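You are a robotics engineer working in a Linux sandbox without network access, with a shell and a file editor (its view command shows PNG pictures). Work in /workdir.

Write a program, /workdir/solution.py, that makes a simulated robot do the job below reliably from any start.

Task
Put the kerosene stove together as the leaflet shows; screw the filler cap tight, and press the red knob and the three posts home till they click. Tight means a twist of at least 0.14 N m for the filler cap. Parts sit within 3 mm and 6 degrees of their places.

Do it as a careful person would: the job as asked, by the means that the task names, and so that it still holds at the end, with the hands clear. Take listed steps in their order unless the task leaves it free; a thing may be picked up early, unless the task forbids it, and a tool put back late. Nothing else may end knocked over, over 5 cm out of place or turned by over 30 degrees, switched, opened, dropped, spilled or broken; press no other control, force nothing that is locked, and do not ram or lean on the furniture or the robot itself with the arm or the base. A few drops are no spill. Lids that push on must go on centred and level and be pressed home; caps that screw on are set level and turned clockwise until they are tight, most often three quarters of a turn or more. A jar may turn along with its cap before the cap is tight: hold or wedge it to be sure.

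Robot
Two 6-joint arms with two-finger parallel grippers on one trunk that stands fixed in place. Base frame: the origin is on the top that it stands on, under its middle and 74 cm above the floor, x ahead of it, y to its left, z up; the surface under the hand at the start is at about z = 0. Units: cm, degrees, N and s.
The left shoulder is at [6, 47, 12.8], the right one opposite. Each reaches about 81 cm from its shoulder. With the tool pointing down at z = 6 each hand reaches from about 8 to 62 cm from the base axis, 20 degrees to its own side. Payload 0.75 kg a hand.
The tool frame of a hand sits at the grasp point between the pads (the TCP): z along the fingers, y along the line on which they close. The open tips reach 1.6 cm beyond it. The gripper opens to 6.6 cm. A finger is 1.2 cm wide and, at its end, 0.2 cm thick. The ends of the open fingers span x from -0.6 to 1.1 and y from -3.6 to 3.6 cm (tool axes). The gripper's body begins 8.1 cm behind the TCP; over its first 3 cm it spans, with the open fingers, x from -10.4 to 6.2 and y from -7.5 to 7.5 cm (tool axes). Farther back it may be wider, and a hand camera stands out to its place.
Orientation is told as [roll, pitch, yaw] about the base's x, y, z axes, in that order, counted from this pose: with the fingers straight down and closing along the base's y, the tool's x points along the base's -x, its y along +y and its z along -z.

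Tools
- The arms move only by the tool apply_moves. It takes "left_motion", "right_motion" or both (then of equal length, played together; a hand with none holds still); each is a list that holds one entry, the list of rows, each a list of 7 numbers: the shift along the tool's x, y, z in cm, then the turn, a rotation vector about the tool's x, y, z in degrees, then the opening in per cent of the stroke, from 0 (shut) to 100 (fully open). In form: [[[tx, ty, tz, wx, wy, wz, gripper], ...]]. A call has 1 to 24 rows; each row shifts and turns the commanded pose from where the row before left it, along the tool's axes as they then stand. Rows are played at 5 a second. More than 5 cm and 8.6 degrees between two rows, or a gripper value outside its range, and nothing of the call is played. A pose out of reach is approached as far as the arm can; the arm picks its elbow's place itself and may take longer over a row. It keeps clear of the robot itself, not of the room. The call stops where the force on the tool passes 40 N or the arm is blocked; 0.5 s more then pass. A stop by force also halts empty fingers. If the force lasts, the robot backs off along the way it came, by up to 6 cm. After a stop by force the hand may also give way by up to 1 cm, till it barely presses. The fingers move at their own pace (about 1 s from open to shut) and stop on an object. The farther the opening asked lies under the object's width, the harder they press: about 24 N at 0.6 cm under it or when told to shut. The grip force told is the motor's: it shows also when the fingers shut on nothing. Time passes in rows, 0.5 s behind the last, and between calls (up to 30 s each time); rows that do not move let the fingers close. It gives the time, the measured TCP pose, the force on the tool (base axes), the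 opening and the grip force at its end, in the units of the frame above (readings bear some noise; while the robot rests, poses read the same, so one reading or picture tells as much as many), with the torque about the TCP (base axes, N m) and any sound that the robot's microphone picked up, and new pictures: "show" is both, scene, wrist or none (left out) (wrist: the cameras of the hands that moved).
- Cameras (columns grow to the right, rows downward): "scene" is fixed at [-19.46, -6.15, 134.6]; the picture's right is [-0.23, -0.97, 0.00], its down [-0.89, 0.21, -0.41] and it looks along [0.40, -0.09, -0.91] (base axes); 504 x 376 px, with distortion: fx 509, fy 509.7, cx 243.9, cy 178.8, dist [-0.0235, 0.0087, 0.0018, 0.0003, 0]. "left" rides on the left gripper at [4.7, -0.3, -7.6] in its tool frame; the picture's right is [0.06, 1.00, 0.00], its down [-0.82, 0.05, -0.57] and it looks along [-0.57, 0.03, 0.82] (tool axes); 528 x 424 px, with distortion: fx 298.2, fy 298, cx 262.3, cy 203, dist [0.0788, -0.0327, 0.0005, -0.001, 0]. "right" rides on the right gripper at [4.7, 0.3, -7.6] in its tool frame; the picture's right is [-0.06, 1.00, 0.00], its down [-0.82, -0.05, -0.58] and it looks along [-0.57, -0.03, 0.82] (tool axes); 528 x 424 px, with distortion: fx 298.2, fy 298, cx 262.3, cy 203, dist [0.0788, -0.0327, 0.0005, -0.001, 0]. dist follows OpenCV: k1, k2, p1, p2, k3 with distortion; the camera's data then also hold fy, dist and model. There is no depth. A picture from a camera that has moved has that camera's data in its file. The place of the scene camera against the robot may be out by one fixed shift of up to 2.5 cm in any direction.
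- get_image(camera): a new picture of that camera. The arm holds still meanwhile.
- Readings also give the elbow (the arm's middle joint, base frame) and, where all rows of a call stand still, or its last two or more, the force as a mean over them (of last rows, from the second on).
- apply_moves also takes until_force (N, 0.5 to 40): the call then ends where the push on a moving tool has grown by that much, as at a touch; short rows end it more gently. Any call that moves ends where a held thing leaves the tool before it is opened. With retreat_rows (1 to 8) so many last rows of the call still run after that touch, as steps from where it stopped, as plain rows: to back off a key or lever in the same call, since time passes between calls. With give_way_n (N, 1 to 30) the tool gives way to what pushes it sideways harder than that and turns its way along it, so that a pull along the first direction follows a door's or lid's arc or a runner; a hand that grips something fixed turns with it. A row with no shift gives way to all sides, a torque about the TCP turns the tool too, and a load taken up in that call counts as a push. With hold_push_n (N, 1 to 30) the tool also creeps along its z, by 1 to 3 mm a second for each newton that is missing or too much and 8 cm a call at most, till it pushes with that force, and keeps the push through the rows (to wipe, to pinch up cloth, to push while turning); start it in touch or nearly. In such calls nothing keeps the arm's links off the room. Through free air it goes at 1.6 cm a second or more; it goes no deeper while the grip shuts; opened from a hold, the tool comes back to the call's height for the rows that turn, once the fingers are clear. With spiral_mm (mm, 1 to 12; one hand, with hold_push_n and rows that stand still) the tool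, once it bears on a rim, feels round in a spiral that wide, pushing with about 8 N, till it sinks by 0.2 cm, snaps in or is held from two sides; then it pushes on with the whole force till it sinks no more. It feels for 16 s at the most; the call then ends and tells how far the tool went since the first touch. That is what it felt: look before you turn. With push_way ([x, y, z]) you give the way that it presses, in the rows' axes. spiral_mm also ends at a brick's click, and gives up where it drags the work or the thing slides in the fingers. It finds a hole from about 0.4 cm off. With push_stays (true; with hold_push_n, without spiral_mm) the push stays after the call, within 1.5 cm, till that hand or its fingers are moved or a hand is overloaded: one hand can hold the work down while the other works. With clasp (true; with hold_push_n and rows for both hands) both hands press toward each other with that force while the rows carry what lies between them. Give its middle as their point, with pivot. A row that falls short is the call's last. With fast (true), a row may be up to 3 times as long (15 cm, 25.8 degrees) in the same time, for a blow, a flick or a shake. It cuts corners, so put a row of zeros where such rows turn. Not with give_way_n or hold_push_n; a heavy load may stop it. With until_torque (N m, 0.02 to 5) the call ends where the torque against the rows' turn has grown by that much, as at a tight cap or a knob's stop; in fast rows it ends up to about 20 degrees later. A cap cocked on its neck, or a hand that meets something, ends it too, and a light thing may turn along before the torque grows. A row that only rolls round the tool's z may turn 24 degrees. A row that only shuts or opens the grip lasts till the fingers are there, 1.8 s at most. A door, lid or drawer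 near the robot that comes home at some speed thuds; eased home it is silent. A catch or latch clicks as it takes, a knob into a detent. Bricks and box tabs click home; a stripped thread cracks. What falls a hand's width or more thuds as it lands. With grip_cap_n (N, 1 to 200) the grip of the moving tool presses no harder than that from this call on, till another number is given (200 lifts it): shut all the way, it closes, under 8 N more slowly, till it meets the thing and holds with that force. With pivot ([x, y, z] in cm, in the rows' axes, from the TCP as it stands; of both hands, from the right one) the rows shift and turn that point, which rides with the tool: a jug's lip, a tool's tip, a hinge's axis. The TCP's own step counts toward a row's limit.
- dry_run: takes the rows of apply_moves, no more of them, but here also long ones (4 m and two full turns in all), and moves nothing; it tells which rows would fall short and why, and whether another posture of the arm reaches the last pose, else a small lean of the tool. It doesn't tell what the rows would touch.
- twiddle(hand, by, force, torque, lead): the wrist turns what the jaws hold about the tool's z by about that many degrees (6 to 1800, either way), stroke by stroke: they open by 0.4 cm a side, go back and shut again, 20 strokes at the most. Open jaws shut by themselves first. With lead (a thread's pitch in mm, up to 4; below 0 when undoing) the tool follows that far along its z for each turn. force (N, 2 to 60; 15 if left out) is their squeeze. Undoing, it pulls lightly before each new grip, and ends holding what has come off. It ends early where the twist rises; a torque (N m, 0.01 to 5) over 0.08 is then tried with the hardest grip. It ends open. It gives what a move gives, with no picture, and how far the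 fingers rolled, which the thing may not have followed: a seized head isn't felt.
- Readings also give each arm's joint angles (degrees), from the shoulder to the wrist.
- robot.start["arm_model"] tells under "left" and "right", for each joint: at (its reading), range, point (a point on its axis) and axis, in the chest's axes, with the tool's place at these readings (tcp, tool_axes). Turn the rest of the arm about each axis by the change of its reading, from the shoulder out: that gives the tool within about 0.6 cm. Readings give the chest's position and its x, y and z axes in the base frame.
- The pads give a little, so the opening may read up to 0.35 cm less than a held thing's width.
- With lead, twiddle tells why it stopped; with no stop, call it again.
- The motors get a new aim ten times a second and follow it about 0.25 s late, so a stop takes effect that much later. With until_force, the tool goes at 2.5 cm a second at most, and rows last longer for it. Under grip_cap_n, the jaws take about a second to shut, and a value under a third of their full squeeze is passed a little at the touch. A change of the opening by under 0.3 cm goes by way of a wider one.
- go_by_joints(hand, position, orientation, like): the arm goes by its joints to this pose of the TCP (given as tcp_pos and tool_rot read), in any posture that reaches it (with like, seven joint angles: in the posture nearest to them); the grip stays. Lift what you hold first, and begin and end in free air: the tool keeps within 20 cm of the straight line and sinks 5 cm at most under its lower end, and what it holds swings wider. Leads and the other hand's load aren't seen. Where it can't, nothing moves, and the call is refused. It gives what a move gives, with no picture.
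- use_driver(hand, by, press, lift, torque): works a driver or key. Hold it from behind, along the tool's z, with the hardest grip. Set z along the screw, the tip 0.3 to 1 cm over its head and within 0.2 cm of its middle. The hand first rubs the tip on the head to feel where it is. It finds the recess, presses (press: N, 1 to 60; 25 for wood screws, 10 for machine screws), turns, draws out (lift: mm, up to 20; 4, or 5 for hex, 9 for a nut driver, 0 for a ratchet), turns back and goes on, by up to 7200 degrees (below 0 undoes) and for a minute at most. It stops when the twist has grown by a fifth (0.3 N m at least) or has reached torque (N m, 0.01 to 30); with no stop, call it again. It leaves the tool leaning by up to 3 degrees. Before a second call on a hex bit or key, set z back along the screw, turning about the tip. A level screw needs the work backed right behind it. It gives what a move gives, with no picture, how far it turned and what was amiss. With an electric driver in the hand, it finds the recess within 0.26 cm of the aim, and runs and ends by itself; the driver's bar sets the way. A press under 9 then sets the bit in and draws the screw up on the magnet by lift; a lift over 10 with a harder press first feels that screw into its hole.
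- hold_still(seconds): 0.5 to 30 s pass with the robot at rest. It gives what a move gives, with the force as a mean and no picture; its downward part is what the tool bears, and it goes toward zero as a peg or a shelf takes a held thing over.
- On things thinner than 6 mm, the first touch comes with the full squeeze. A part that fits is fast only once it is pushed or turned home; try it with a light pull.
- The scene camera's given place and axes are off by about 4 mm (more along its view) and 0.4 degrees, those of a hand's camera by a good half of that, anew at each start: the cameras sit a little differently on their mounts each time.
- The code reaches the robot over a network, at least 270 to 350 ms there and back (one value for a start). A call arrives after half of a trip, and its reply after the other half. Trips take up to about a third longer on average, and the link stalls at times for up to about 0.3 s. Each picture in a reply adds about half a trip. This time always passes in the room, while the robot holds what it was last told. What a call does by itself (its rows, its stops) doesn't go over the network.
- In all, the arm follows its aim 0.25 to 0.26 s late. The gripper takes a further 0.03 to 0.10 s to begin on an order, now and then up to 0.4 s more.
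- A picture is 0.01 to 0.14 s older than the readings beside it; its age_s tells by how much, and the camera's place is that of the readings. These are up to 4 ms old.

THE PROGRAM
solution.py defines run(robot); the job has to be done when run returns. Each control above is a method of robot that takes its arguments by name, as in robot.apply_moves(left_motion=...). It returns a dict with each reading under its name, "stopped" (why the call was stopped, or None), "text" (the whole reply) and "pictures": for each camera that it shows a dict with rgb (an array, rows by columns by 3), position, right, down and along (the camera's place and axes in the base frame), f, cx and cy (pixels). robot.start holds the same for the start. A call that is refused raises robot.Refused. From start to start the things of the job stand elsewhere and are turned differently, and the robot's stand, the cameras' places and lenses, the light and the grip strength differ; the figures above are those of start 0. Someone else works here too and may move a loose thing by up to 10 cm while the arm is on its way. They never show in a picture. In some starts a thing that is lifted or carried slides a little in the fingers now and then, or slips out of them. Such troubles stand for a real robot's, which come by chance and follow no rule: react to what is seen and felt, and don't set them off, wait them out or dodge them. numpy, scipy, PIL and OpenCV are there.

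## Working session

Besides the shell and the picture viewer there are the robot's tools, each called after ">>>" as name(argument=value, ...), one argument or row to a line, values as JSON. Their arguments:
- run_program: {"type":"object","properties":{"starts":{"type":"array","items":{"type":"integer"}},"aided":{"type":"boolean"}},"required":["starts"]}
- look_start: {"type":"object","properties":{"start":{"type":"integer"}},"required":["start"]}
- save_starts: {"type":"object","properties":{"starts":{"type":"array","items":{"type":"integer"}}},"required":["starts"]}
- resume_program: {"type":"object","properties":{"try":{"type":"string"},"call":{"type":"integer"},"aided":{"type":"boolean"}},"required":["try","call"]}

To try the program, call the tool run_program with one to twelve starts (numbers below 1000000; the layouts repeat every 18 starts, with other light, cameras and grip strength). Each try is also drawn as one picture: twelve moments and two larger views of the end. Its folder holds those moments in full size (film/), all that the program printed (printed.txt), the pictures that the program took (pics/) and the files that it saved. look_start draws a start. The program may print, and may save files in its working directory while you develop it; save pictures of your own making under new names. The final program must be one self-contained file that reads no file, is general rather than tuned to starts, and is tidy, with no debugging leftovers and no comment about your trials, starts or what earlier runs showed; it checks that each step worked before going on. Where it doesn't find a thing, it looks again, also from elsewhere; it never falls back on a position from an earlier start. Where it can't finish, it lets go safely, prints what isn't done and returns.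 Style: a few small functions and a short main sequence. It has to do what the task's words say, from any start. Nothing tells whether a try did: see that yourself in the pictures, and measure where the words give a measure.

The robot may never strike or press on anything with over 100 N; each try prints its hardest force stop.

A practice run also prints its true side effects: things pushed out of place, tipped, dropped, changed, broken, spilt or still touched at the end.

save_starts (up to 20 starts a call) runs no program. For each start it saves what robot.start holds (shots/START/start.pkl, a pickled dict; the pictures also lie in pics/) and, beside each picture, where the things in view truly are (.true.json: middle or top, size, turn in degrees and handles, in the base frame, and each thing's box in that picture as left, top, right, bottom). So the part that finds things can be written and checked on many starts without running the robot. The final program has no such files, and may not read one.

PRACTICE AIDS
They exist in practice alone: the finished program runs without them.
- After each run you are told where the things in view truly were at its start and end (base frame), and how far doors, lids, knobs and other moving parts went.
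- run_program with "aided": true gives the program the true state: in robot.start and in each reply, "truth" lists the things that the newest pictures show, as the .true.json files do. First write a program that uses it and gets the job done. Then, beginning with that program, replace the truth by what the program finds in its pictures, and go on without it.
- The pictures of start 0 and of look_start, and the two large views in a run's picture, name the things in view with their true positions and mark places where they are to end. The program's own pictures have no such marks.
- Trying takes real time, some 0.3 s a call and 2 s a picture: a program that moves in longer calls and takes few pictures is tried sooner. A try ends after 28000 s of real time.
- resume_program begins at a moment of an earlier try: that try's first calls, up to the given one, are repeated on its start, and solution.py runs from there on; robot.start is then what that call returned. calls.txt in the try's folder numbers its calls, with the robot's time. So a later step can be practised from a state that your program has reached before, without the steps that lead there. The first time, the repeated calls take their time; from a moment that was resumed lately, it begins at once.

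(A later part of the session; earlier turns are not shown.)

>>> run_program(
  starts=[92,93,94,95,96,97,98,99,100,101,102,103],
)

```text
start 92: the program ran to its end; ended at 1128 s after 560 calls; force stops 0; side effects: none; picture: runs/017_start92/film.png
truly, at the start (base frame, cm): stove tank middle [32.2, -23.6, 4.3], turned -89.0 degrees; wick tube middle [18.5, 8.5, 3.1], turned 60.0 degrees; wick tube middle [15.9, 4.2, 3.1], turned 60.0 degrees; wick tube middle [13.4, -0.1, 3.1], turned 60.0 degrees; wick tube middle [10.9, -4.4, 3.1], turned 60.0 degrees; wick tube middle [19.8, 1.9, 3.1], turned 60.0 degrees; wick tube middle [17.3, -2.4, 3.1], turned 60.0 degrees; burner plate middle [40.1, -3.9, 1.0], turned -91.0 degrees; narrow sleeve middle [35.1, 7.4, 3.6], turned 88.0 degrees; wide sleeve middle [53.5, -62.9, 3.6], turned 108.0 degrees; heat shield middle [20.8, -59.2, 3.0], turned 93.0 degrees; flame spreader middle [47.4, -20.0, 1.2], turned 95.0 degrees; pot ring middle [39.5, -45.0, 1.2], turned -90.0 degrees; steel post middle [25.9, 2.4, 7.2], turned 60.0 degrees; steel post middle [22.9, -2.8, 7.2], turned 60.0 degrees; steel post middle [19.8, -8.0, 7.2], turned 60.0 degrees
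truly, at the end (base frame, cm): stove tank middle [32.2, -23.6, 4.3], turned -89.0 degrees; burner plate middle [32.2, -23.6, 9.6], turned -148.0 degrees; narrow sleeve middle [32.2, -23.6, 12.5], turned 59.0 degrees; wide sleeve middle [32.1, -23.6, 12.5], turned 17.0 degrees; heat shield middle [32.3, -23.5, 11.9], turned -161.0 degrees; flame spreader middle [32.2, -23.5, 16.6], turned 35.0 degrees; pot ring middle [32.2, -23.4, 18.4], turned 31.0 degrees; steel post middle [24.1, -23.7, 11.7], turned -14.0 degrees; steel post middle [36.4, -30.5, 11.7], turned 32.0 degrees; filler cap middle [28.2, -16.8, 6.2], turned 172.0 degrees; cinnamon cup middle [40.7, 42.5, 2.0], turned 90.0 degrees; coriander cup middle [32.3, 42.2, 2.0], turned 90.0 degrees; cardamom cup middle [32.7, 34.2, 2.0], turned 90.0 degrees; cup lid middle [41.0, 34.3, 0.6], turned 90.0 degrees; round spice box middle [33.5, 59.0, 1.8], turned -90.0 degrees; chilli cup middle [24.0, 43.0, 2.0], turned 90.0 degrees

start 93: the program ran to its end; ended at 1255 s after 663 calls; force stops 0; side effects: none; picture: runs/017_start93/film.png
truly, at the start (base frame, cm): stove tank middle [33.0, -18.0, 4.3], turned -90.0 degrees; wick tube middle [24.5, 12.1, 3.1], turned 85.0 degrees; wick tube middle [24.0, 7.1, 3.1], turned 85.0 degrees; wick tube middle [23.6, 2.2, 3.1], turned 85.0 degrees; wick tube middle [23.1, -2.8, 3.1], turned 85.0 degrees; wick tube middle [28.5, 6.7, 3.1], turned 85.0 degrees; wick tube middle [28.0, 1.7, 3.1], turned 85.0 degrees; burner plate middle [45.2, 0.9, 1.0], turned -88.0 degrees; narrow sleeve middle [43.5, 14.3, 3.6], turned 92.0 degrees; wide sleeve middle [42.3, -55.4, 3.6], turned 93.0 degrees; heat shield middle [21.7, -56.7, 3.0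], turned 88.0 degrees; flame spreader middle [48.4, -14.0, 1.2], turned 107.0 degrees; pot ring middle [41.5, -39.3, 1.2], turned -91.0 degrees; steel post middle [33.8, 9.8, 7.2], turned 85.0 degrees; steel post middle [33.2, 3.8, 7.2], turned 85.0 degrees; steel post middle [32.7, -2.2, 7.2], turned 85.0 degrees
truly, at the end (base frame, cm): stove tank middle [32.9, -18.1, 4.3], turned -89.0 degrees; wick tube middle [33.0, -21.5, 7.6], turned -179.0 degrees; wick tube middle [30.0, -16.4, 7.6], turned 91.0 degrees; burner plate middle [32.9, -18.1, 9.6], turned -149.0 degrees; narrow sleeve middle [32.9, -18.2, 12.5], turned 76.0 degrees; wide sleeve middle [32.9, -18.0, 12.5], turned 124.0 degrees; heat shield middle [32.9, -18.1, 11.9], turned 177.0 degrees; flame spreader middle [32.9, -18.1, 16.6], turned 85.0 degrees; pot ring middle [32.9, -18.0, 18.4], turned 31.0 degrees; steel post middle [24.8, -18.2, 11.7], turned 15.0 degrees; steel post middle [37.0, -25.1, 11.7], turned 151.0 degrees; filler cap middle [28.9, -11.3, 6.2], turned -24.0 degrees; wick knob middle [29.0, -25.0, 6.4], turned 119.0 degrees; cinnamon cup middle [40.7, 47.5, 2.0], turned 90.0 degrees; coriander cup middle [32.3, 47.2, 2.0], turned 90.0 degrees; cardamom cup middle [32.7, 39.2, 2.0], turned 90.0 degrees

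start 94: the program ran to its end; ended at 1308 s after 689 calls; force stops 0; side effects: none; picture: runs/017_start94/film.png
truly, at the start (base frame, cm): stove tank middle [33.0, -18.0, 4.3], turned -90.0 degrees; wick tube middle [17.4, 14.3, 3.1], turned 65.0 degrees; wick tube middle [15.3, 9.8, 3.1], turned 65.0 degrees; wick tube middle [13.1, 5.3, 3.1], turned 65.0 degrees; wick tube middle [11.0, 0.7, 3.1], turned 65.0 degrees; wick tube middle [19.3, 7.9, 3.1], turned 65.0 degrees; wick tube middle [17.2, 3.3, 3.1], turned 65.0 degrees; burner plate middle [39.6, 0.9, 1.0], turned -89.0 degrees; narrow sleeve middle [39.7, 13.3, 3.6], turned 83.0 degrees; wide sleeve middle [43.5, -58.7, 3.6], turned 79.0 degrees; heat shield middle [27.3, -56.7, 3.0], turned 99.0 degrees; flame spreader middle [48.4, -22.3, 1.2], turned 82.0 degrees; pot ring middle [38.7, -39.4, 1.2], turned -90.0 degrees; steel post middle [25.3, 8.9, 7.2], turned 65.0 degrees; steel post middle [22.8, 3.5, 7.2], turned 65.0 degrees; steel post middle [20.2, -1.9, 7.2], turned 65.0 degrees
truly, at the end (base frame, cm): stove tank middle [32.7, -18.4, 4.3], turned -88.0 degrees; burner plate middle [32.6, -18.3, 9.6], turned -89.0 degrees; narrow sleeve middle [32.7, -18.4, 12.5], turned 99.0 degrees; wide sleeve middle [32.7, -18.4, 12.5], turned 95.0 degrees; heat shield middle [32.7, -18.4, 11.9], turned -168.0 degrees; flame spreader middle [32.7, -18.4, 16.6], turned 57.0 degrees; pot ring middle [32.6, -18.4, 18.4], turned 31.0 degrees; steel post middle [24.7, -18.6, 11.7], turned 9.0 degrees; steel post middle [37.0, -25.3, 11.7], turned 122.0 degrees; filler cap middle [28.6, -11.6, 6.2], turned 41.0 degrees; cinnamon cup middle [40.7, 47.5, 2.0], turned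 90.0 degrees; coriander cup middle [32.3, 47.2, 2.0], turned 90.0 degrees; cardamom cup middle [32.7, 39.2, 2.0], turned 90.0 degrees; cup lid middle [41.0, 39.3, 0.6], turned 90.0 degrees; chilli cup middle [24.0, 48.0, 2.0], turned 90.0 degrees; pepper cup middle [24.5, 39.5, 2.0], turned 90.0 degrees

start 95: the program ran to its end; ended at 1310 s after 671 calls; force stops 0; side effects: none; picture: runs/017_start95/film.png
truly, at the start (base frame, cm): stove tank middle [31.5, -18.6, 4.3], turned -88.0 degrees; wick tube middle [19.2, 16.5, 3.1], turned 72.0 degrees; wick tube middle [17.7, 11.7, 3.1], turned 72.0 degrees; wick tube middle [16.1, 7.0, 3.1], turned 72.0 degrees; wick tube middle [14.5, 2.2, 3.1], turned 72.0 degrees; wick tube middle [21.9, 10.3, 3.1], turned 72.0 degrees; wick tube middle [20.4, 5.6, 3.1], turned 72.0 degrees; burner plate middle [43.9, 1.3, 1.0], turned -93.0 degrees; narrow sleeve middle [44.7, 15.9, 3.6], turned 78.0 degrees; wide sleeve middle [40.0, -57.9, 3.6], turned 104.0 degrees; heat shield middle [21.9, -56.8, 3.0], turned 101.0 degrees; flame spreader middle [49.3, -20.5, 1.2], turned 113.0 degrees; pot ring middle [42.3, -40.8, 1.2], turned -90.0 degrees; steel post middle [27.8, 12.0, 7.2], turned 72.0 degrees; steel post middle [25.9, 6.3, 7.2], turned 72.0 degrees; steel post middle [24.0, 0.7, 7.2], turned 72.0 degrees
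truly, at the end (base frame, cm): stove tank middle [31.5, -18.6, 4.3], turned -88.0 degrees; wick tube middle [31.4, -15.2, 7.6], turned -73.0 degrees; burner plate middle [31.5, -18.7, 9.6], turned -88.0 degrees; narrow sleeve middle [31.5, -18.7, 12.5], turned -11.0 degrees; wide sleeve middle [31.5, -18.6, 12.5], turned 134.0 degrees; heat shield middle [31.5, -18.7, 11.9], turned -169.0 degrees; flame spreader middle [31.5, -18.6, 16.6], turned 116.0 degrees; pot ring middle [31.5, -18.6, 18.4], turned 32.0 degrees; steel post middle [23.4, -18.9, 11.7], turned 2.0 degrees; steel post middle [35.3, -11.5, 11.7], turned 19.0 degrees; wick knob middle [27.8, -25.6, 6.4], turned 152.0 degrees; cinnamon cup middle [40.7, 47.5, 2.0], turned 90.0 degrees; coriander cup middle [32.3, 47.2, 2.0], turned 90.0 degrees; cardamom cup middle [32.7, 39.2, 2.0], turned 90.0 degrees; cup lid middle [41.0, 39.3, 0.6], turned 90.0 degrees; pepper cup middle [24.5, 39.5, 2.0], turned 90.0 degrees

start 96: the program ran to its end; ended at 575 s after 946 calls; force stops 0; side effects: none; picture: runs/017_start96/film.png
truly, at the start (base frame, cm): stove tank middle [33.0, -28.0, 4.3], turned -90.0 degrees; wick tube middle [17.2, 0.8, 3.1], turned 93.0 degrees; wick tube middle [17.4, -4.2, 3.1], turned 93.0 degrees; wick tube middle [17.7, -9.2, 3.1], turned 93.0 degrees; wick tube middle [18.0, -14.1, 3.1], turned 93.0 degrees; wick tube middle [21.9, -3.9, 3.1], turned 93.0 degrees; wick tube middle [22.2, -8.9, 3.1], turned 93.0 degrees; burner plate middle [42.1, -9.7, 1.0], turned -83.0 degrees; narrow sleeve middle [34.9, 6.4, 3.6], turned 82.0 degrees; wide sleeve middle [36.7, -67.1, 3.6], turned 83.0 degrees; heat shield middle [20.6, -63.9, 3.0],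 turned 90.0 degrees; flame spreader middle [48.7, -25.9, 1.2], turned 88.0 degrees; pot ring middle [40.9, -49.7, 1.2], turned -91.0 degrees; steel post middle [26.7, -0.2, 7.2], turned 93.0 degrees; steel post middle [27.1, -6.2, 7.2], turned 93.0 degrees; steel post middle [27.4, -12.1, 7.2], turned 93.0 degrees
truly, at the end (base frame, cm): stove tank middle [33.0, -28.0, 4.3], turned -90.0 degrees; wick tube middle [17.2, 0.8, 3.1], turned 93.0 degrees; wick tube middle [17.4, -4.2, 3.1], turned 93.0 degrees; wick tube middle [17.7, -9.2, 3.1], turned 93.0 degrees; wick tube middle [18.0, -14.1, 3.1], turned 93.0 degrees; wick tube middle [21.9, -3.9, 3.1], turned 93.0 degrees; wick tube middle [22.2, -8.9, 3.1], turned 93.0 degrees; burner plate middle [42.1, -9.7, 1.0], turned -83.0 degrees; narrow sleeve middle [34.9, 6.4, 3.6], turned 82.0 degrees; wide sleeve middle [36.7, -67.1, 3.6], turned 83.0 degrees; heat shield middle [20.6, -63.9, 3.0], turned 90.0 degrees; flame spreader middle [48.7, -25.9, 1.2], turned 88.0 degrees; pot ring middle [40.9, -49.7, 1.2], turned -91.0 degrees; steel post middle [26.7, -0.2, 7.2], turned 93.0 degrees; steel post middle [27.1, -6.2, 7.2], turned 93.0 degrees; steel post middle [27.4, -12.1, 7.2], turned 93.0 degrees
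Stopped: the knob is out of reach. Not fitted: knob, cap, tube, tube, tube, tube, tube, tube, plate, shield, wide sleeve, narrow sleeve, spreader, post, post, post, ring.

start 97: the program ran to its end; ended at 1206 s after 603 calls; force stops 0; side effects: none; picture: runs/017_start97/film.png
truly, at the start (base frame, cm): stove tank middle [34.1, -18.3, 4.3], turned -91.0 degrees; wick tube middle [18.7, 15.2, 3.1], turned 68.0 degrees; wick tube middle [16.8, 10.6, 3.1], turned 68.0 degrees; wick tube middle [15.0, 5.9, 3.1], turned 68.0 degrees; wick tube middle [13.1, 1.3, 3.1], turned 68.0 degrees; wick tube middle [21.0, 8.9, 3.1], turned 68.0 degrees; wick tube middle [19.1, 4.3, 3.1], turned 68.0 degrees; burner plate middle [42.8, 0.9, 1.0], turned -97.0 degrees; narrow sleeve middle [40.6, 16.7, 3.6], turned 107.0 degrees; wide sleeve middle [38.1, -57.5, 3.6], turned 68.0 degrees; heat shield middle [22.2, -54.9, 3.0], turned 68.0 degrees; flame spreader middle [49.4, -22.5, 1.2], turned 101.0 degrees; pot ring middle [39.5, -40.0, 1.2], turned -90.0 degrees; steel post middle [26.9, 10.3, 7.2], turned 68.0 degrees; steel post middle [24.7, 4.7, 7.2], turned 68.0 degrees; steel post middle [22.5, -0.8, 7.2], turned 68.0 degrees
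truly, at the end (base frame, cm): stove tank middle [33.9, -18.5, 4.3], turned -89.0 degrees; burner plate middle [33.8, -18.5, 9.6], turned -149.0 degrees; narrow sleeve middle [33.9, -18.6, 12.5], turned 29.0 degrees; wide sleeve middle [33.8, -18.6, 12.5], turned -2.0 degrees; heat shield middle [33.9, -18.5, 11.9], turned 174.0 degrees; flame spreader middle [33.9, -18.5, 16.6], turned 103.0 degrees; pot ring middle [33.8, -18.5, 18.4], turned 30.0 degrees; steel post middle [25.8, -18.6, 11.7], turned 1.0 degrees; steel post middle [38.0, -25.5, 11.7], turned 121.0 degrees; filler cap middle [29.8, -11.7, 6.2], turned 76.0 degrees; cinnamon cup middle [40.7, 47.5, 2.0], turned 90.0 degrees; coriander cup middle [32.3, 47.2, 2.0], turned 90.0 degrees; cardamom cup middle [32.7, 39.2, 2.0], turned 90.0 degrees; cup lid middle [41.0, 39.3, 0.6], turned 90.0 degrees; chilli cup middle [24.0, 48.0, 2.0], turned 90.0 degrees; pepper cup middle [24.5, 39.5, 2.0], turned 90.0 degrees

start 98: the program ran to its end; ended at 1249 s after 650 calls; force stops 0; side effects: none; picture: runs/017_start98/film.png
truly, at the start (base frame, cm): stove tank middle [32.8, -23.7, 4.3], turned -91.0 degrees; wick tube middle [21.1, 11.3, 3.1], turned 85.0 degrees; wick tube middle [25.1, 5.9, 3.1], turned 85.0 degrees; wick tube middle [24.7, 0.9, 3.1], turned 85.0 degrees; burner plate middle [45.9, -4.4, 1.0], turned -87.0 degrees; narrow sleeve middle [42.1, 8.9, 3.6], turned 117.0 degrees; wide sleeve middle [45.6, -61.5, 3.6], turned 80.0 degrees; heat shield middle [22.6, -56.0, 3.0], turned 75.0 degrees; flame spreader middle [49.6, -26.7, 1.2], turned 107.0 degrees; pot ring middle [39.5, -45.0, 1.2], turned -90.0 degrees; steel post middle [30.4, 9.0,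 7.2], turned 85.0 degrees; steel post middle [29.9, 3.0, 7.2], turned 85.0 degrees; steel post middle [29.4, -3.0, 7.2], turned 85.0 degrees; filler cap middle [15.7, -30.0, 0.9], turned 76.0 degrees; wick knob middle [27.0, -40.8, 1.0], turned 93.0 degrees; cinnamon cup middle [40.7, 42.5, 2.0], turned 90.0 degrees
truly, at the end (base frame, cm): stove tank middle [32.8, -23.8, 4.3], turned -91.0 degrees; burner plate middle [32.7, -23.8, 9.6], turned -91.0 degrees; narrow sleeve middle [32.8, -23.7, 12.5], turned 132.0 degrees; wide sleeve middle [32.8, -23.7, 12.5], turned 96.0 degrees; heat shield middle [32.8, -23.8, 11.9], turned 168.0 degrees; flame spreader middle [32.8, -23.7, 16.6], turned 94.0 degrees; pot ring middle [32.8, -23.7, 18.4], turned 29.0 degrees; steel post middle [24.7, -23.7, 11.7], turned 15.0 degrees; steel post middle [36.8, -30.8, 11.7], turned 119.0 degrees; filler cap middle [29.0, -16.9, 6.2], turned 45.0 degrees; cinnamon cup middle [40.7, 42.5, 2.0], turned 90.0 degrees; coriander cup middle [32.3, 42.2, 2.0], turned 90.0 degrees; cardamom cup middle [32.7, 34.2, 2.0], turned 90.0 degrees; cup lid middle [41.0, 34.3, 0.6], turned 90.0 degrees; round spice box middle [33.5, 59.0, 1.8], turned -90.0 degrees; chilli cup middle [24.0, 43.0, 2.0], turned 90.0 degrees

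start 99: the program ran to its end; ended at 1362 s after 698 calls; force stops 0; side effects: none; picture: runs/017_start99/film.png
truly, at the start (base frame, cm): stove tank middle [33.0, -18.0, 4.3], turned -90.0 degrees; wick tube middle [24.0, 12.9, 3.1], turned 79.0 degrees; wick tube middle [23.1, 8.0, 3.1], turned 79.0 degrees; wick tube middle [22.2, 3.1, 3.1], turned 79.0 degrees; wick tube middle [21.3, -1.8, 3.1], turned 79.0 degrees; wick tube middle [27.5, 7.2, 3.1], turned 79.0 degrees; wick tube middle [26.6, 2.2, 3.1], turned 79.0 degrees; burner plate middle [45.0, 0.3, 1.0], turned -87.0 degrees; narrow sleeve middle [44.7, 14.7, 3.6], turned 60.0 degrees; wide sleeve middle [39.9, -57.9, 3.6], turned 78.0 degrees; heat shield middle [22.1, -55.6, 3.0], turned 120.0 degrees; flame spreader middle [48.6, -23.6, 1.2], turned 69.0 degrees; pot ring middle [39.5, -40.0, 1.2], turned -90.0 degrees; steel post middle [33.1, 9.7, 7.2], turned 79.0 degrees; steel post middle [32.0, 3.8, 7.2], turned 79.0 degrees; steel post middle [30.9, -2.1, 7.2], turned 79.0 degrees
truly, at the end (base frame, cm): stove tank middle [32.9, -18.1, 4.3], turned -90.0 degrees; wick tube middle [30.0, -16.4, 7.6], turned 90.0 degrees; burner plate middle [32.9, -18.1, 9.6], turned -90.0 degrees; narrow sleeve middle [32.9, -18.1, 12.5], turned 15.0 degrees; wide sleeve middle [32.9, -18.0, 12.5], turned 109.0 degrees; heat shield middle [33.0, -18.1, 11.9], turned -149.0 degrees; flame spreader middle [32.9, -18.0, 16.6], turned 30.0 degrees; pot ring middle [32.9, -17.9, 18.4], turned 31.0 degrees; steel post middle [24.8, -18.1, 11.7], turned 14.0 degrees; steel post middle [37.0, -25.0, 11.7], turned 60.0 degrees; filler cap middle [28.9, -11.2, 6.2], turned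 69.0 degrees; wick knob middle [29.0, -24.9, 6.4], turned 93.0 degrees; cinnamon cup middle [40.7, 47.5, 2.0], turned 90.0 degrees; coriander cup middle [32.3, 47.2, 2.0], turned 90.0 degrees; cardamom cup middle [32.7, 39.2, 2.0], turned 90.0 degrees; cup lid middle [41.0, 39.3, 0.6], turned 90.0 degrees

start 100: the program ran to its end; ended at 1226 s after 651 calls; force stops 0; side effects: none; picture: runs/017_start100/film.png
truly, at the start (base frame, cm): stove tank middle [33.0, -18.0, 4.3], turned -90.0 degrees; wick tube middle [18.5, 16.3, 3.1], turned 85.0 degrees; wick tube middle [18.0, 11.3, 3.1], turned 85.0 degrees; wick tube middle [22.5, 11.0, 3.1], turned 85.0 degrees; burner plate middle [40.5, 1.3, 1.0], turned -91.0 degrees; narrow sleeve middle [43.8, 16.2, 3.6], turned 86.0 degrees; wide sleeve middle [43.7, -58.9, 3.6], turned 83.0 degrees; heat shield middle [24.8, -54.5, 3.0], turned 98.0 degrees; flame spreader middle [48.8, -16.1, 1.2], turned 59.0 degrees; pot ring middle [44.6, -40.3, 1.2], turned -93.0 degrees; steel post middle [27.8, 14.0, 7.2], turned 85.0 degrees; steel post middle [27.3, 8.0, 7.2], turned 85.0 degrees; steel post middle [26.7, 2.1, 7.2], turned 85.0 degrees; filler cap middle [18.8, -26.1, 0.9], turned 79.0 degrees; wick knob middle [27.6, -42.4, 1.0], turned 69.0 degrees; cinnamon cup middle [40.7, 47.5, 2.0], turned 90.0 degrees
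truly, at the end (base frame, cm): stove tank middle [32.9, -18.1, 4.3], turned -89.0 degrees; burner plate middle [32.9, -18.1, 9.6], turned -149.0 degrees; narrow sleeve middle [32.9, -18.1, 12.5], turned 7.0 degrees; wide sleeve middle [32.8, -18.1, 12.5], turned 129.0 degrees; heat shield middle [32.9, -18.1, 11.9], turned -169.0 degrees; flame spreader middle [32.8, -18.1, 16.6], turned 16.0 degrees; pot ring middle [32.8, -18.1, 18.4], turned 31.0 degrees; steel post middle [24.8, -18.2, 11.7], turned 12.0 degrees; steel post middle [37.0, -25.1, 11.7], turned 60.0 degrees; filler cap middle [28.8, -11.3, 6.2], turned 50.0 degrees; cinnamon cup middle [40.7, 47.5, 2.0], turned 90.0 degrees; coriander cup middle [32.3, 47.2, 2.0], turned 90.0 degrees; cardamom cup middle [32.7, 39.2, 2.0], turned 90.0 degrees; cup lid middle [41.0, 39.3, 0.6], turned 90.0 degrees; chilli cup middle [24.0, 48.0, 2.0], turned 90.0 degrees; pepper cup middle [24.5, 39.5, 2.0], turned 90.0 degrees

start 101: the program ran to its end; ended at 969 s after 607 calls; force stops 0; side effects: none; picture: runs/017_start101/film.png
truly, at the start (base frame, cm): stove tank middle [32.8, -18.6, 4.3], turned -88.0 degrees; wick tube middle [24.2, 10.2, 3.1], turned 92.0 degrees; wick tube middle [24.3, 5.2, 3.1], turned 92.0 degrees; wick tube middle [24.5, 0.2, 3.1], turned 92.0 degrees; wick tube middle [24.6, -4.8, 3.1], turned 92.0 degrees; wick tube middle [28.8, 5.3, 3.1], turned 92.0 degrees; wick tube middle [29.0, 0.3, 3.1], turned 92.0 degrees; burner plate middle [45.2, 0.9, 1.0], turned -94.0 degrees; narrow sleeve middle [42.5, 16.2, 3.6], turned 90.0 degrees; wide sleeve middle [47.0, -58.4, 3.6], turned 106.0 degrees; heat shield middle [23.4, -56.5, 3.0], turned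 94.0 degrees; flame spreader middle [48.7, -16.1, 1.2], turned 80.0 degrees; pot ring middle [39.5, -40.0, 1.2], turned -90.0 degrees; steel post middle [33.7, 8.9, 7.2], turned 92.0 degrees; steel post middle [33.9, 2.9, 7.2], turned 92.0 degrees; steel post middle [34.1, -3.1, 7.2], turned 92.0 degrees
truly, at the end (base frame, cm): stove tank middle [32.8, -18.6, 4.3], turned -88.0 degrees; wick tube middle [24.2, 10.2, 3.1], turned 92.0 degrees; wick tube middle [24.3, 5.2, 3.1], turned 92.0 degrees; wick tube middle [24.5, 0.2, 3.1], turned 92.0 degrees; wick tube middle [24.6, -4.8, 3.1], turned 92.0 degrees; wick tube middle [28.8, 5.3, 3.1], turned 92.0 degrees; wick tube middle [29.0, 0.3, 3.1], turned 92.0 degrees; burner plate middle [45.2, 0.9, 1.0], turned -94.0 degrees; narrow sleeve middle [42.5, 16.2, 3.6], turned 90.0 degrees; wide sleeve middle [47.0, -58.4, 3.6], turned 106.0 degrees; heat shield middle [23.4, -56.5, 3.0], turned 94.0 degrees; flame spreader middle [48.7, -16.1, 1.2], turned 80.0 degrees; pot ring middle [39.5, -40.0, 1.2], turned -90.0 degrees; steel post middle [33.7, 8.9, 7.2], turned 92.0 degrees; steel post middle [33.9, 2.9, 7.2], turned 92.0 degrees; steel post middle [34.1, -3.1, 7.2], turned 92.0 degrees
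Stopped: the knob is not where it was. Not fitted: knob, cap, tube, tube, tube, tube, tube, tube, plate, shield, wide sleeve, narrow sleeve, spreader, post, post, post, ring.

start 102: the program ran to its end; ended at 1129 s after 637 calls; force stops 0; side effects: none; picture: runs/017_start102/film.png
truly, at the start (base frame, cm): stove tank middle [33.0, -28.0, 4.3], turned -90.0 degrees; wick tube middle [16.8, 4.3, 3.1], turned 73.0 degrees; wick tube middle [15.4, -0.5, 3.1], turned 73.0 degrees; wick tube middle [14.0, -5.3, 3.1], turned 73.0 degrees; wick tube middle [12.5, -10.0, 3.1], turned 73.0 degrees; wick tube middle [19.7, -1.8, 3.1], turned 73.0 degrees; wick tube middle [18.3, -6.6, 3.1], turned 73.0 degrees; burner plate middle [43.3, -10.0, 1.0], turned -94.0 degrees; narrow sleeve middle [37.9, 3.0, 3.6], turned 126.0 degrees; wide sleeve middle [41.6, -68.2, 3.6], turned 106.0 degrees; heat shield middle [20.3, -63.4, 3.0], turned 87.0 degrees; flame spreader middle [50.0, -33.9, 1.2], turned 91.0 degrees; pot ring middle [43.0, -50.4, 1.2], turned -88.0 degrees; steel post middle [25.5, 0.1, 7.2], turned 73.0 degrees; steel post middle [23.8, -5.6, 7.2], turned 73.0 degrees; steel post middle [22.0, -11.3, 7.2], turned 73.0 degrees
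truly, at the end (base frame, cm): stove tank middle [33.0, -28.0, 4.3], turned -90.0 degrees; burner plate middle [33.0, -28.0, 9.6], turned -151.0 degrees; narrow sleeve middle [33.0, -28.0, 12.5], turned 5.0 degrees; wide sleeve middle [33.0, -27.9, 12.5], turned 167.0 degrees; heat shield middle [33.1, -27.9, 11.9], turned 162.0 degrees; flame spreader middle [33.0, -27.9, 16.6], turned 75.0 degrees; pot ring middle [33.0, -27.9, 18.4], turned 30.0 degrees; steel post middle [24.9, -28.0, 11.7], turned 16.0 degrees; steel post middle [37.0, -35.0, 11.7], turned 120.0 degrees; steel post middle [37.1, -21.0, 11.7], turned -32.0 degrees; filler cap middle [29.1, -21.1, 6.2], turned 140.0 degrees; cinnamon cup middle [40.7, 37.5, 2.0], turned 90.0 degrees; round spice box middle [33.5, 54.0, 1.8], turned -90.0 degrees; coriander cup middle [32.3, 37.2, 2.0], turned 90.0 degrees; chilli cup middle [24.0, 38.0, 2.0], turned 90.0 degrees; cardamom cup middle [32.7, 29.2, 2.0], turned 90.0 degrees

start 103: the program ran to its end; ended at 1226 s after 657 calls; force stops 0; side effects: none; picture: runs/017_start103/film.png
truly, at the start (base frame, cm): stove tank middle [32.5, -18.6, 4.3], turned -89.0 degrees; wick tube middle [16.0, 13.9, 3.1], turned 76.0 degrees; wick tube middle [14.8, 9.0, 3.1], turned 76.0 degrees; wick tube middle [13.6, 4.2, 3.1], turned 76.0 degrees; wick tube middle [12.4, -0.7, 3.1], turned 76.0 degrees; wick tube middle [19.2, 7.9, 3.1], turned 76.0 degrees; wick tube middle [18.0, 3.1, 3.1], turned 76.0 degrees; burner plate middle [44.7, -0.5, 1.0], turned -90.0 degrees; narrow sleeve middle [48.8, 11.2, 3.6], turned 127.0 degrees; wide sleeve middle [46.0, -57.4, 3.6], turned 88.0 degrees; heat shield middle [24.3, -55.2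, 3.0], turned 105.0 degrees; flame spreader middle [47.5, -22.9, 1.2], turned 92.0 degrees; pot ring middle [42.0, -41.1, 1.2], turned -90.0 degrees; steel post middle [24.9, 10.1, 7.2], turned 76.0 degrees; steel post middle [23.4, 4.3, 7.2], turned 76.0 degrees; steel post middle [22.0, -1.5, 7.2], turned 76.0 degrees
truly, at the end (base frame, cm): stove tank middle [32.4, -18.6, 4.3], turned -88.0 degrees; burner plate middle [32.5, -18.7, 9.6], turned -88.0 degrees; narrow sleeve middle [32.4, -18.7, 12.5], turned 128.0 degrees; wide sleeve middle [32.4, -18.7, 12.5], turned 0.0 degrees; heat shield middle [32.4, -18.7, 11.9], turned -174.0 degrees; flame spreader middle [32.3, -18.7, 16.6], turned 60.0 degrees; pot ring middle [32.3, -18.7, 18.4], turned 32.0 degrees; steel post middle [24.3, -18.9, 11.7], turned 5.0 degrees; steel post middle [36.7, -25.5, 11.7], turned 121.0 degrees; steel post middle [36.3, -11.5, 11.7], turned 32.0 degrees; filler cap middle [28.3, -11.9, 6.2], turned -28.0 degrees; cinnamon cup middle [40.7, 47.5, 2.0], turned 90.0 degrees; coriander cup middle [32.3, 47.2, 2.0], turned 90.0 degrees; cardamom cup middle [32.7, 39.2, 2.0], turned 90.0 degrees; cup lid middle [41.0, 39.3, 0.6], turned 90.0 degrees; turmeric cup middle [32.1, 31.2, 2.0], turned 90.0 degrees
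```

```bash
cd /workdir; for d in runs/017_start*; do echo "$d: $(grep -hE 'TROUBLE|Trace|Error' $d/log.txt | sed 's/^\[[0-9 ]*\] TROUBLE the //' | uniq -c | tr -s ' ' | tr '\n' ';' | cut -c1-400)"; done; echo; grep -v "   play" runs/017_start96/log.txt | sed -n '/survey tank/,$p' | cut -c1-260 | grep -v "view .* survey" | head -60
```

```text
runs/017_start100:  2 tube has caught on a rim; 1 shield has left the fingers; 1 post has caught on a rim;
runs/017_start101:  1 knob has left the fingers; 13 knob is not where it was;
runs/017_start102: 
runs/017_start103:  1 narrow sleeve is not where it was; 1 post has caught on a rim;
runs/017_start92: 
runs/017_start93:  3 tube has caught on a rim; 1 spreader is not where it was;
runs/017_start94:  2 plate has not gone home; 1 shield is not where it was;
runs/017_start95:  5 tube has caught on a rim;
runs/017_start96:  1 knob is not where it was; 13 knob is out of reach;
runs/017_start97:  1 cap has not gone home;
runs/017_start98:  2 tube has caught on a rim; 3 post has caught on a rim;
runs/017_start99:  5 tube has caught on a rim; 1 spreader is not where it was; 1 post has caught on a rim;

[62 100] survey tank (array([ 32.68, -27.81]), 0)
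[62 100]    fits [(0.57, 0.248, 41, -49), (0.24, 0.048, 19, -66), (0.27, 0.05, 42, -10)]
[62 100] survey ring (array([ 40.66, -49.38]), 0)
[62 100]    fits [(0.46, 0.145, 22, -6), (0.44, 0.14, 22, -6), (0.25, 0.04, 21, -1), (0.24, 0.037, 13, -7)]
[62 100] survey rack (array([21.72, -6.26]), 3)
[62 100]    fits [(0.48, 0.228, 42, -9), (0.24, 0.061, 21, -64), (0.28, 0.08, 43, -9)]
[62 100] survey plate (array([41.63, -9.43]), 8)
[62 100]    fits [(0.57, 0.262, 21, -64), (0.24, 0.06, 22, -62), (0.22, 0.05, 60, -48)]
[62 100] survey shield (array([ 20.53, -63.65]), 0)
[62 100]    fits [(0.59, 0.22, 37, -67), (0.22, 0.039, 57, -50), (0.16, 0.019, 54, 34), (0.18, 0.021, 23, 24), (0.19, 0.022, 17, -54)]
[62 100] survey wide sleeve (array([ 36.61, -66.83]), 0)
[62 100]    fits [(0.51, 0.163, 48, -26), (0.26, 0.06, 15, -36), (0.4, 0.096, 41, 30), (0.42, 0.096, 40, 21), (0.28, 0.054, 24, 25)]
[62 100] survey spreader (array([ 48.34, -25.6 ]), 0)
[62 100]    fits [(0.44, 0.135, 34, 7), (0.27, 0.056, 57, 36), (0.17, 0.037, 15, -35), (0.28, 0.049, 23, 26), (0.24, 0.043, 23, 18)]
[62 100] survey narrow sleeve (array([34.5,  6.6]), 0)
[62 100]    fits [(0.62, 0.31, 14, -35), (0.26, 0.053, 25, 24), (0.2, 0.043, 57, 36), (0.29, 0.047, 41, 29)]
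[62 100] survey cap (array([ 14.35, -35.42]), 0)
[62 100]    fits [(0.55, 0.281, 23, -51)]
[62 100] survey knob (array([ 23.27, -51.31]), 0)
[62 100] grasp knob cost 2.47 lean 8.0 heading -105.0 [ 23.27 -51.31   0.  ]
[63 100]   >> dry_run right hand would fall short: row 12 (row 12: the arm would meet the robot's body; short by 1.2 cm and 0.0 degrees; no clear posture reaches the last pose from here; it does with the tool turned by [3.0, 14.0, -2.0] degrees about the base 
[64 100]   >> dry_run right hand would fall short: row 22 (row 22: the arm would meet the robot's body; short by 0.8 cm and 0.0 degrees; no clear posture reaches the last pose from here; it does with the tool turned by [3.0, 14.0, -2.0] degrees about the base 
[65 100]   >> dry_run right hand would fall short: row 14 (row 14: the arm would meet the robot's body; short by 0.4 cm and 0.0 degrees; no clear posture reaches the last pose from here; it does with the tool turned by [3.0, 14.0, -2.0] degrees about the base 
[65 100] grasp knob cost 2.5 lean 8.0 heading -120.0 [ 23.27 -51.31   0.  ]
[66 100]   >> dry_run right hand would fall short: row 22 (row 22: the arm would meet the robot's body; short by 1.5 cm and 0.0 degrees; no clear posture reaches the last pose from here; it does with the tool turned by [7.0, 13.0, -2.0] degrees about the base 
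[67 100]   >> dry_run right hand would fall short: row 13 (row 13: the arm would meet the robot's body; short by 1.8 cm and 0.0 degrees; no clear posture reaches the last pose from here; it does with the tool turned by [7.0, 13.0, -2.0] degrees about the base 
[68 100]   >> dry_run right hand would fall short: row 20 (row 20: the arm would meet the robot's body; short by 1.9 cm and 0.0 degrees; no clear posture reaches the last pose from here; it does with the tool turned by [7.0, 13.0, -2.0] degrees about the base 
[68 100] grasp knob cost 2.53 lean 16.0 heading -120.0 [ 23.27 -51.31   0.  ]
[71 129] found 0.17 63 [ 3.07 -1.26  0.    0.    0.    0.  ]
[71 129] view 20 pre knob 0.17
[71 129] TROUBLE the knob is not where it was
[108 182]    fits [(0.62, 0.246, 33, -28)]
[108 182]    fits [(0.48, 0.157, 22, -6)]
[108 182]    fits [(0.11, 0.003, 23, -50)]
[108 182]    fits [(0.63, 0.31, 14, -35)]
[108 182]    fits [(0.49, 0.24, 42, -9)]
[108 182]    fits [(0.56, 0.252, 21, -64)]
[108 182]    fits [(0.61, 0.228, 37, -67)]
[108 182]    fits [(0.45, 0.134, 34, 7)]
[108 182]    fits [(0.52, 0.165, 48, -26)]
[108 182]    fits [(0.57, 0.249, 41, -49)]
[108 182] survey tank (array([ 32.68, -27.8 ]), 0)
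[108 182] survey ring (array([ 40.66, -49.37]), 0)
[108 182] survey rack (array([21.67, -6.24]), 3)
[108 182] survey plate (array([41.64, -9.43]), 7)
[108 182] survey shield (array([ 20.51, -63.65]), 0)
[108 182] survey wide sleeve (array([ 36.58, -66.8 ]), 0)
[108 182] survey spreader (array([ 48.35, -25.59]), 0)
[108 182] survey narrow sleeve (array([34.46,  6.62]), -4)
[108 182] survey cap (array([ 14.33, -35.41]), 4)
[108 182]    fits [(0.58, 0.265, 19, -55)]
[108 182] survey knob (array([ 18.67, -54.86]), 0)
[108 182] grasp knob cost 6.13 lean 0.0 heading 90.0 [ 18.67 -54.86   0.  ]
[109 182]   >> dry_run right hand would fall short: row 16, 17 (row 16: the arm would meet the robot's body; short by 2.1 cm and 2.0 degrees; no clear posture reaches the last pose from here)
[110 182]   >> dry_run right hand would fall short: row 17, 18 (row 17: the arm would meet the robot's body; short by 2.3 cm and 3.0 degrees; no clear posture reaches the last pose from here)
[111 182]   >> dry_run right hand would fall short: row 15, 16 (row 15: the arm would meet the robot's body; short by 1.8 cm and 2.0 degrees; no clear posture reaches the last pose from here)
[111 182] grasp knob cost 6.52 lean 32.0 heading -120.0 [ 18.67 -54.86   0.  ]
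[112 182]   >> dry_run right hand would fall short: row 16, 17 (row 16: the arm would meet the robot's body; short by 2.2 cm and 3.0 degrees; no clear posture reaches the last pose from here)
[113 182]   >> dry_run right hand would fall short: row 15, 16 (row 15: the arm would meet the robot's body; short by 2.1 cm and 2.0 degrees; no clear posture reaches the last pose from here)
[114 182]   >> dry_run right hand would fall short: row 17, 18 (row 17: the arm would meet the robot's body; short by 2.2 cm and 3.0 degrees; no clear posture reaches the last pose from here)
```

```bash
cd /workdir && grep -v "   play" runs/017_start101/log.txt | sed -n '/survey tank/,$p' | cut -c1-200 | grep -v "view .* survey" | head -70
```

```text
[62 102] survey tank (array([ 33.79, -19.82]), 61)
[62 102]    fits [(0.59, 0.277, 40, -41), (0.18, 0.036, 20, -59), (0.19, 0.042, 22, -60)]
[62 102] survey ring (array([ 39.8 , -41.34]), -2)
[62 102]    fits [(0.52, 0.152, 31, 2), (0.52, 0.155, 31, 2), (0.28, 0.046, 26, 2), (0.28, 0.045, 26, 2)]
[62 102] survey rack (array([30.62,  1.72]), 0)
[62 102]    fits [(0.52, 0.243, 47, -1), (0.21, 0.066, 24, -58), (0.27, 0.08, 48, 0)]
[62 102] survey plate (array([46.81, -0.63]), 55)
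[62 102]    fits [(0.57, 0.303, 23, -57), (0.21, 0.068, 25, -56), (0.26, 0.07, 48, -62)]
[62 102] survey shield (array([ 23.38, -57.35]), 0)
[62 102]    fits [(0.61, 0.305, 47, -60), (0.24, 0.052, 57, -39), (0.21, 0.042, 58, -28), (0.19, 0.023, 15, -62), (0.16, 0.017, 19, -48)]
[62 102] survey wide sleeve (array([ 46.88, -59.91]), 0)
[62 102]    fits [(0.54, 0.178, 50, -18), (0.43, 0.116, 43, 30), (0.27, 0.056, 27, 34), (0.12, 0.021, 13, -24), (0.27, 0.048, 60, -4)]
[62 102] survey spreader (array([ 49.8 , -17.75]), 0)
[62 102]    fits [(0.45, 0.119, 45, 15), (0.25, 0.048, 26, 26), (0.24, 0.042, 33, 25), (0.27, 0.034, 27, 34), (0.28, 0.028, 19, -50)]
[62 102] survey narrow sleeve (array([44.73, 14.92]), 0)
[62 102]    fits [(0.55, 0.259, 13, -24), (0.3, 0.046, 60, -3), (0.27, 0.063, 56, -42), (0.22, 0.032, 36, 33)]
[62 102] survey cap (array([ 13.  , -23.98]), 0)
[62 102]    fits [(0.48, 0.281, 24, -44)]
[62 102] survey knob (array([ 23.58, -44.08]), 0)
[62 102] grasp knob cost 2.38 lean 8.0 heading -90.0 [ 23.58 -44.08   0.  ]
[63 102]   >> dry_run right hand would fall short: row 19 (row 19: the arm would meet the robot's body; short by 2.0 cm and 1.0 degrees; no clear posture reaches the last pose from here; it does with 
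[64 102]   >> dry_run right hand would fall short: row 17 (row 17: the arm would meet the robot's body; short by 2.2 cm and 1.0 degrees; no clear posture reaches the last pose from here; it does with 
[65 102]   >> dry_run right hand would fall short: row 22 (row 22: the arm would meet the robot's body; short by 2.2 cm and 1.0 degrees; no clear posture reaches the last pose from here; it does with 
[65 102] grasp knob cost 2.46 lean 16.0 heading -105.0 [ 23.58 -44.08   0.  ]
[66 102]   >> dry_run right hand would fall short: row 19 (row 19: the arm would meet the robot's body; short by 2.0 cm and 1.0 degrees; no clear posture reaches the last pose from here; it does with 
[67 102]   >> dry_run right hand would fall short: row 17 (row 17: the arm would meet the robot's body; short by 2.0 cm and 1.0 degrees; no clear posture reaches the last pose from here; it does with 
[68 102]   >> dry_run right hand would fall short: row 22 (row 22: the arm would meet the robot's body; short by 1.8 cm and 0.0 degrees; no clear posture reaches the last pose from here; it does with 
[68 102] grasp knob cost 2.46 lean 16.0 heading -90.0 [ 23.58 -44.08   0.  ]
[69 102]   >> dry_run right hand would fall short: row 15, 16 (row 15: the arm would meet the robot's body; short by 0.4 cm and 0.0 degrees; no clear posture reaches the last pose from here; it does w
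[70 102]   >> dry_run right hand would fall short: row 17, 18 (row 17: the arm would meet the robot's body; short by 0.5 cm and 0.0 degrees; no clear posture reaches the last pose from here; it does w
[71 102]   >> dry_run right hand would fall short: row 13, 14 (row 13: the arm would meet the robot's body; short by 0.5 cm and 0.0 degrees; no clear posture reaches the last pose from here; it does w
[71 102] grasp knob cost 2.47 lean 8.0 heading -75.0 [ 23.58 -44.08   0.  ]
[72 102]   >> dry_run right hand would fall short: row 18, 19 (row 18: the arm would meet the robot's body; short by 0.8 cm and 0.0 degrees; no clear posture reaches the last pose from here; it does w
[73 102]   >> dry_run right hand would fall short: row 16, 17 (row 16: the arm would meet the robot's body; short by 0.8 cm and 0.0 degrees; no clear posture reaches the last pose from here; it does w
[74 102]   >> dry_run right hand would fall short: row 21, 22 (row 21: the arm would meet the robot's body; short by 0.7 cm and 0.0 degrees; no clear posture reaches the last pose from here; it does w
[74 102] grasp knob cost 2.59 lean 8.0 heading -105.0 [ 23.58 -44.08   0.  ]
[75 102]   >> dry_run right hand would fall short: row 17 (row 17: the arm would meet the robot's body; short by 2.2 cm and 1.0 degrees; no clear posture reaches the last pose from here; it does with 
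[76 102]   >> dry_run right hand would fall short: row 20 (row 20: the arm would meet the robot's body; short by 2.2 cm and 1.0 degrees; no clear posture reaches the last pose from here; it does with 
[77 102]   >> dry_run right hand would fall short: row 22 (row 22: the arm would meet the robot's body; short by 2.2 cm and 1.0 degrees; no clear posture reaches the last pose from here; it does with 
[77 102] grasp knob cost 2.59 lean 8.0 heading -120.0 [ 23.58 -44.08   0.  ]
[78 102]   >> dry_run right hand would fall short: row 21 (row 21: the arm would meet the robot's body; short by 0.9 cm and 0.0 degrees; no clear posture reaches the last pose from here; it does with 
[79 102]   >> dry_run right hand would fall short: row 18 (row 18: the arm would meet the robot's body; short by 0.9 cm and 0.0 degrees; no clear posture reaches the last pose from here; it does with 
[80 102]   >> dry_run right hand would fall short: row 23 (row 23: the arm would meet the robot's body; short by 0.9 cm and 0.0 degrees; no clear posture reaches the last pose from here; it does with 
[80 102] grasp knob cost 2.65 lean 16.0 heading -120.0 [ 23.58 -44.08   0.  ]
[83 135] found 0.37 62 [ 0.03  0.06 -0.   -0.    0.    0.  ]
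[83 135] view 20 pre knob 0.37
[85 140] at grip [-0.03  0.11 -0.04 -0.19  0.33  0.35]
[86 142] closed 2.52 22.6 off [-0.04  0.1  -0.01 -0.09  0.22  0.35]
[89 147]   >> apply_moves stopped in row 9 (right hand): the held thing left the tool; the commanded pose is now the measured one
[89 147] TROUBLE the knob has left the fingers
[92 153] grasp knob cost 2.37 lean 8.0 heading -90.0 [ 23.62 -44.13  -0.  ]
[94 155]   >> dry_run right hand would fall short: row 8 (row 8: the arm would meet the robot's body; short by 2.1 cm and 1.0 degrees; no clear posture reaches the last pose from here; it does with th
[95 155]   >> dry_run right hand would fall short: row 10 (row 10: the arm would meet the robot's body; short by 2.1 cm and 1.0 degrees; no clear posture reaches the last pose from here; it does with 
[96 155]   >> dry_run right hand would fall short: row 13 (row 13: the arm would meet the robot's body; short by 2.1 cm and 1.0 degrees; no clear posture reaches the last pose from here; it does with 
[96 155] grasp knob cost 2.45 lean 16.0 heading -90.0 [ 23.62 -44.13  -0.  ]
[97 155]   >> dry_run right hand would fall short: row 7, 8 (row 7: the arm would meet the robot's body; short by 0.7 cm and 0.0 degrees; no clear posture reaches the last pose from here; it does with
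[98 155]   >> dry_run right hand would fall short: row 10, 11 (row 10: the arm would meet the robot's body; short by 0.7 cm and 0.0 degrees; no clear posture reaches the last pose from here; it does w
[99 155]   >> dry_run right hand would fall short: row 12, 13 (row 12: the arm would meet the robot's body; short by 0.7 cm and 0.0 degrees; no clear posture reaches the last pose from here; it does w
[99 155] grasp knob cost 2.46 lean 16.0 heading -105.0 [ 23.62 -44.13  -0.  ]
[100 155]   >> dry_run right hand would fall short: row 9 (row 9: the arm would meet the robot's body; short by 2.0 cm and 1.0 degrees; no clear posture reaches the last pose from here; it does with t
[101 155]   >> dry_run right hand would fall short: row 11 (row 11: the arm would meet the robot's body; short by 2.0 cm and 1.0 degrees; no clear posture reaches the last pose from here; it does with
[102 155]   >> dry_run right hand would fall short: row 14 (row 14: the arm would meet the robot's body; short by 2.0 cm and 1.0 degrees; no clear posture reaches the last pose from here; it does with
[102 155] grasp knob cost 2.46 lean 8.0 heading -75.0 [ 23.62 -44.13  -0.  ]
[103 155]   >> dry_run right hand would fall short: row 7, 8 (row 7: the arm would meet the robot's body; short by 0.9 cm and 0.0 degrees; no clear posture reaches the last pose from here; it does wit
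[104 155]   >> dry_run right hand would fall short: row 9, 10 (row 9: the arm would meet the robot's body; short by 0.9 cm and 0.0 degrees; no clear posture reaches the last pose from here; it does wi
[105 155]   >> dry_run right hand would fall short: row 12, 13 (row 12: the arm would meet the robot's body; short by 0.9 cm and 0.0 degrees; no clear posture reaches the last pose from here; it does 
[105 155] grasp knob cost 2.56 lean 8.0 heading -120.0 [ 23.62 -44.13  -0.  ]
[106 155]   >> dry_run right hand would fall short: row 10 (row 10: the arm would meet the robot's body; short by 1.1 cm and 0.0 degrees; no clear posture reaches the last pose from here; it does with
[107 155]   >> dry_run right hand would fall short: row 12 (row 12: the arm would meet the robot's body; short by 1.1 cm and 0.0 degrees; no clear posture reaches the last pose from here; it does with
[108 155]   >> dry_run right hand would fall short: row 14 (row 14: the arm would meet the robot's body; short by 0.9 cm and 0.0 degrees; no clear posture reaches the last pose from here; it does with
```

```bash
cd /workdir && grep -v "dry_run\|grasp knob" runs/017_start101/log.txt | sed -n '/view 20 pre/,$p' | cut -c1-170 | grep -v "view .* survey" | grep -v "survey [a-jl-z]" | awk 'NR<12 || !/   play/' | head -60; cat ov.py; python3 ov.py 017_start101 0.5 2 20-21
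```

```text
[83 135] view 20 pre knob 0.37
[84 138]    play 2 miss [-0.47  0.13  0.06  0.06 -0.23 -0.3 ] cm [ 0.05 -0.11 -0.08] w 4.4 F [0.0, -0.7, 1.9]
[85 140]    play 3 miss [-0.3  -0.27  0.07 -0.05 -0.23  0.05] cm [ 0.1  -0.07  0.04] w 4.4 F [1.6, -0.2, 1.9]
[85 140] at grip [-0.03  0.11 -0.04 -0.19  0.33  0.35]
[86 142] closed 2.52 22.6 off [-0.04  0.1  -0.01 -0.09  0.22  0.35]
[87 144]    play 4 miss [-0.1  -0.4  -0.05  0.03  0.08  0.61] cm [ 0.05 -0.    0.14] w 2.52 F [0.4, -1.2, -3.1]
[89 147]   >> apply_moves stopped in row 9 (right hand): the held thing left the tool; the commanded pose is now the measured one
[89 147] TROUBLE the knob has left the fingers
[90 149]    play 1 miss [-0.09 -0.6   0.18 -0.05  0.13  0.12] cm [-0.09 -0.1   0.16] w 0.6 F [1.2, 0.6, -1.5]
[91 151]    play 4 miss [-0.15 -0.83 -0.15  0.1   0.36  0.22] cm [-0.06 -0.06  0.42] w 0.6 F [-0.4, 2.1, -1.8]
[92 153]    play 1 miss [-0.02 -0.68 -0.02 -0.1   0.11  0.08] cm [-0.03 -0.06  0.29] w 6.56 F [0.1, 0.4, -1.4]
[114 166] found 0.07 62 [ 1.53  0.68 -0.    0.    0.   -0.  ]
[114 166] view 21 pre knob 0.07
[114 166] TROUBLE the knob is not where it was
[151 219]    fits [(0.51, 0.192, 34, -20)]
[151 219]    fits [(0.51, 0.152, 31, 2)]
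[151 219]    fits [(0.1, 0.006, 23, -44)]
[151 219]    fits [(0.55, 0.272, 13, -24)]
[151 219]    fits [(0.5, 0.224, 47, -1)]
[151 219]    fits [(0.59, 0.307, 23, -57)]
[151 219]    fits [(0.58, 0.284, 47, -60)]
[151 219]    fits [(0.46, 0.122, 45, 15)]
[151 219]    fits [(0.54, 0.188, 50, -18)]
[151 219]    fits [(0.6, 0.283, 40, -41)]
[151 219]    fits [(0.37, 0.184, 27, -40)]
[151 219] survey knob (array([ 26.84, -40.36]), 0)
[155 233] found 0.2 61 [ 0.11  0.23  0.    0.    0.   -0.  ]
[155 233] view 33 pre knob 0.20
[155 233] TROUBLE the knob is not where it was
[191 284]    fits [(0.5, 0.187, 34, -20)]
[191 284]    fits [(0.52, 0.153, 31, 2)]
[191 284]    fits [(0.4, 0.202, 27, -40)]
[191 284]    fits [(0.54, 0.259, 13, -24)]
[191 284]    fits [(0.52, 0.233, 47, -1)]
[191 284]    fits [(0.6, 0.311, 23, -57)]
[191 284]    fits [(0.61, 0.297, 47, -60)]
[191 284]    fits [(0.46, 0.126, 45, 15)]
[191 284]    fits [(0.55, 0.188, 50, -18)]
[191 284]    fits [(0.6, 0.28, 40, -41)]
[191 284] survey knob (array([ 26.85, -40.37]), -34)
[195 298] found 0.31 61 [ 0.14  0.43  0.   -0.   -0.   -0.  ]
[195 298] view 45 pre knob 0.31
[195 298] TROUBLE the knob is not where it was
[231 348]    fits [(0.5, 0.189, 34, -20)]
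[231 348]    fits [(0.5, 0.15, 31, 2)]
[231 348]    fits [(0.38, 0.183, 27, -40)]
[231 348]    fits [(0.53, 0.257, 13, -24)]
[231 348]    fits [(0.51, 0.233, 47, -1)]
[231 348]    fits [(0.6, 0.314, 23, -57)]
[231 348]    fits [(0.6, 0.285, 47, -60)]
[231 348]    fits [(0.47, 0.122, 45, 15)]
[231 348]    fits [(0.53, 0.178, 50, -18)]
[231 348]    fits [(0.61, 0.286, 40, -41)]
[231 348] survey knob (array([ 26.81, -40.47]), 7)
[235 362] found 0.28 61 [ 0.15  0.28 -0.    0.    0.    0.  ]
[235 362] view 57 pre knob 0.28
[235 362] TROUBLE the knob is not where it was
[271 413]    fits [(0.51, 0.189, 34, -20)]
[271 413]    fits [(0.51, 0.151, 31, 2)]
[271 413]    fits [(0.37, 0.182, 27, -40)]
import sys,cv2,numpy as np
# ov.py run scale ncols n... -> v/a.png   (n may be run:n)
run=sys.argv[1]; s=float(sys.argv[2]); n=int(sys.argv[3]); ims=[]
for a in sys.argv[4:]:
    if ':' in a: run,a=a.split(':')
    lo,_,hi=a.partition('-')
    for k in range(int(lo),int(hi or lo)+1):
        im=cv2.imread(f'/workdir/runs/{run}/ov/{k:03d}.jpg')
        if im is not None: ims.append(cv2.resize(im,(int(1056*s),int(848*s)),interpolation=cv2.INTER_AREA))
while len(ims)%n: ims.append(ims[0]*0)
cv2.imwrite('/workdir/v/a.png',np.vstack([np.hstack(ims[i:i+n]) for i in range(0,len(ims),n)]))
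```

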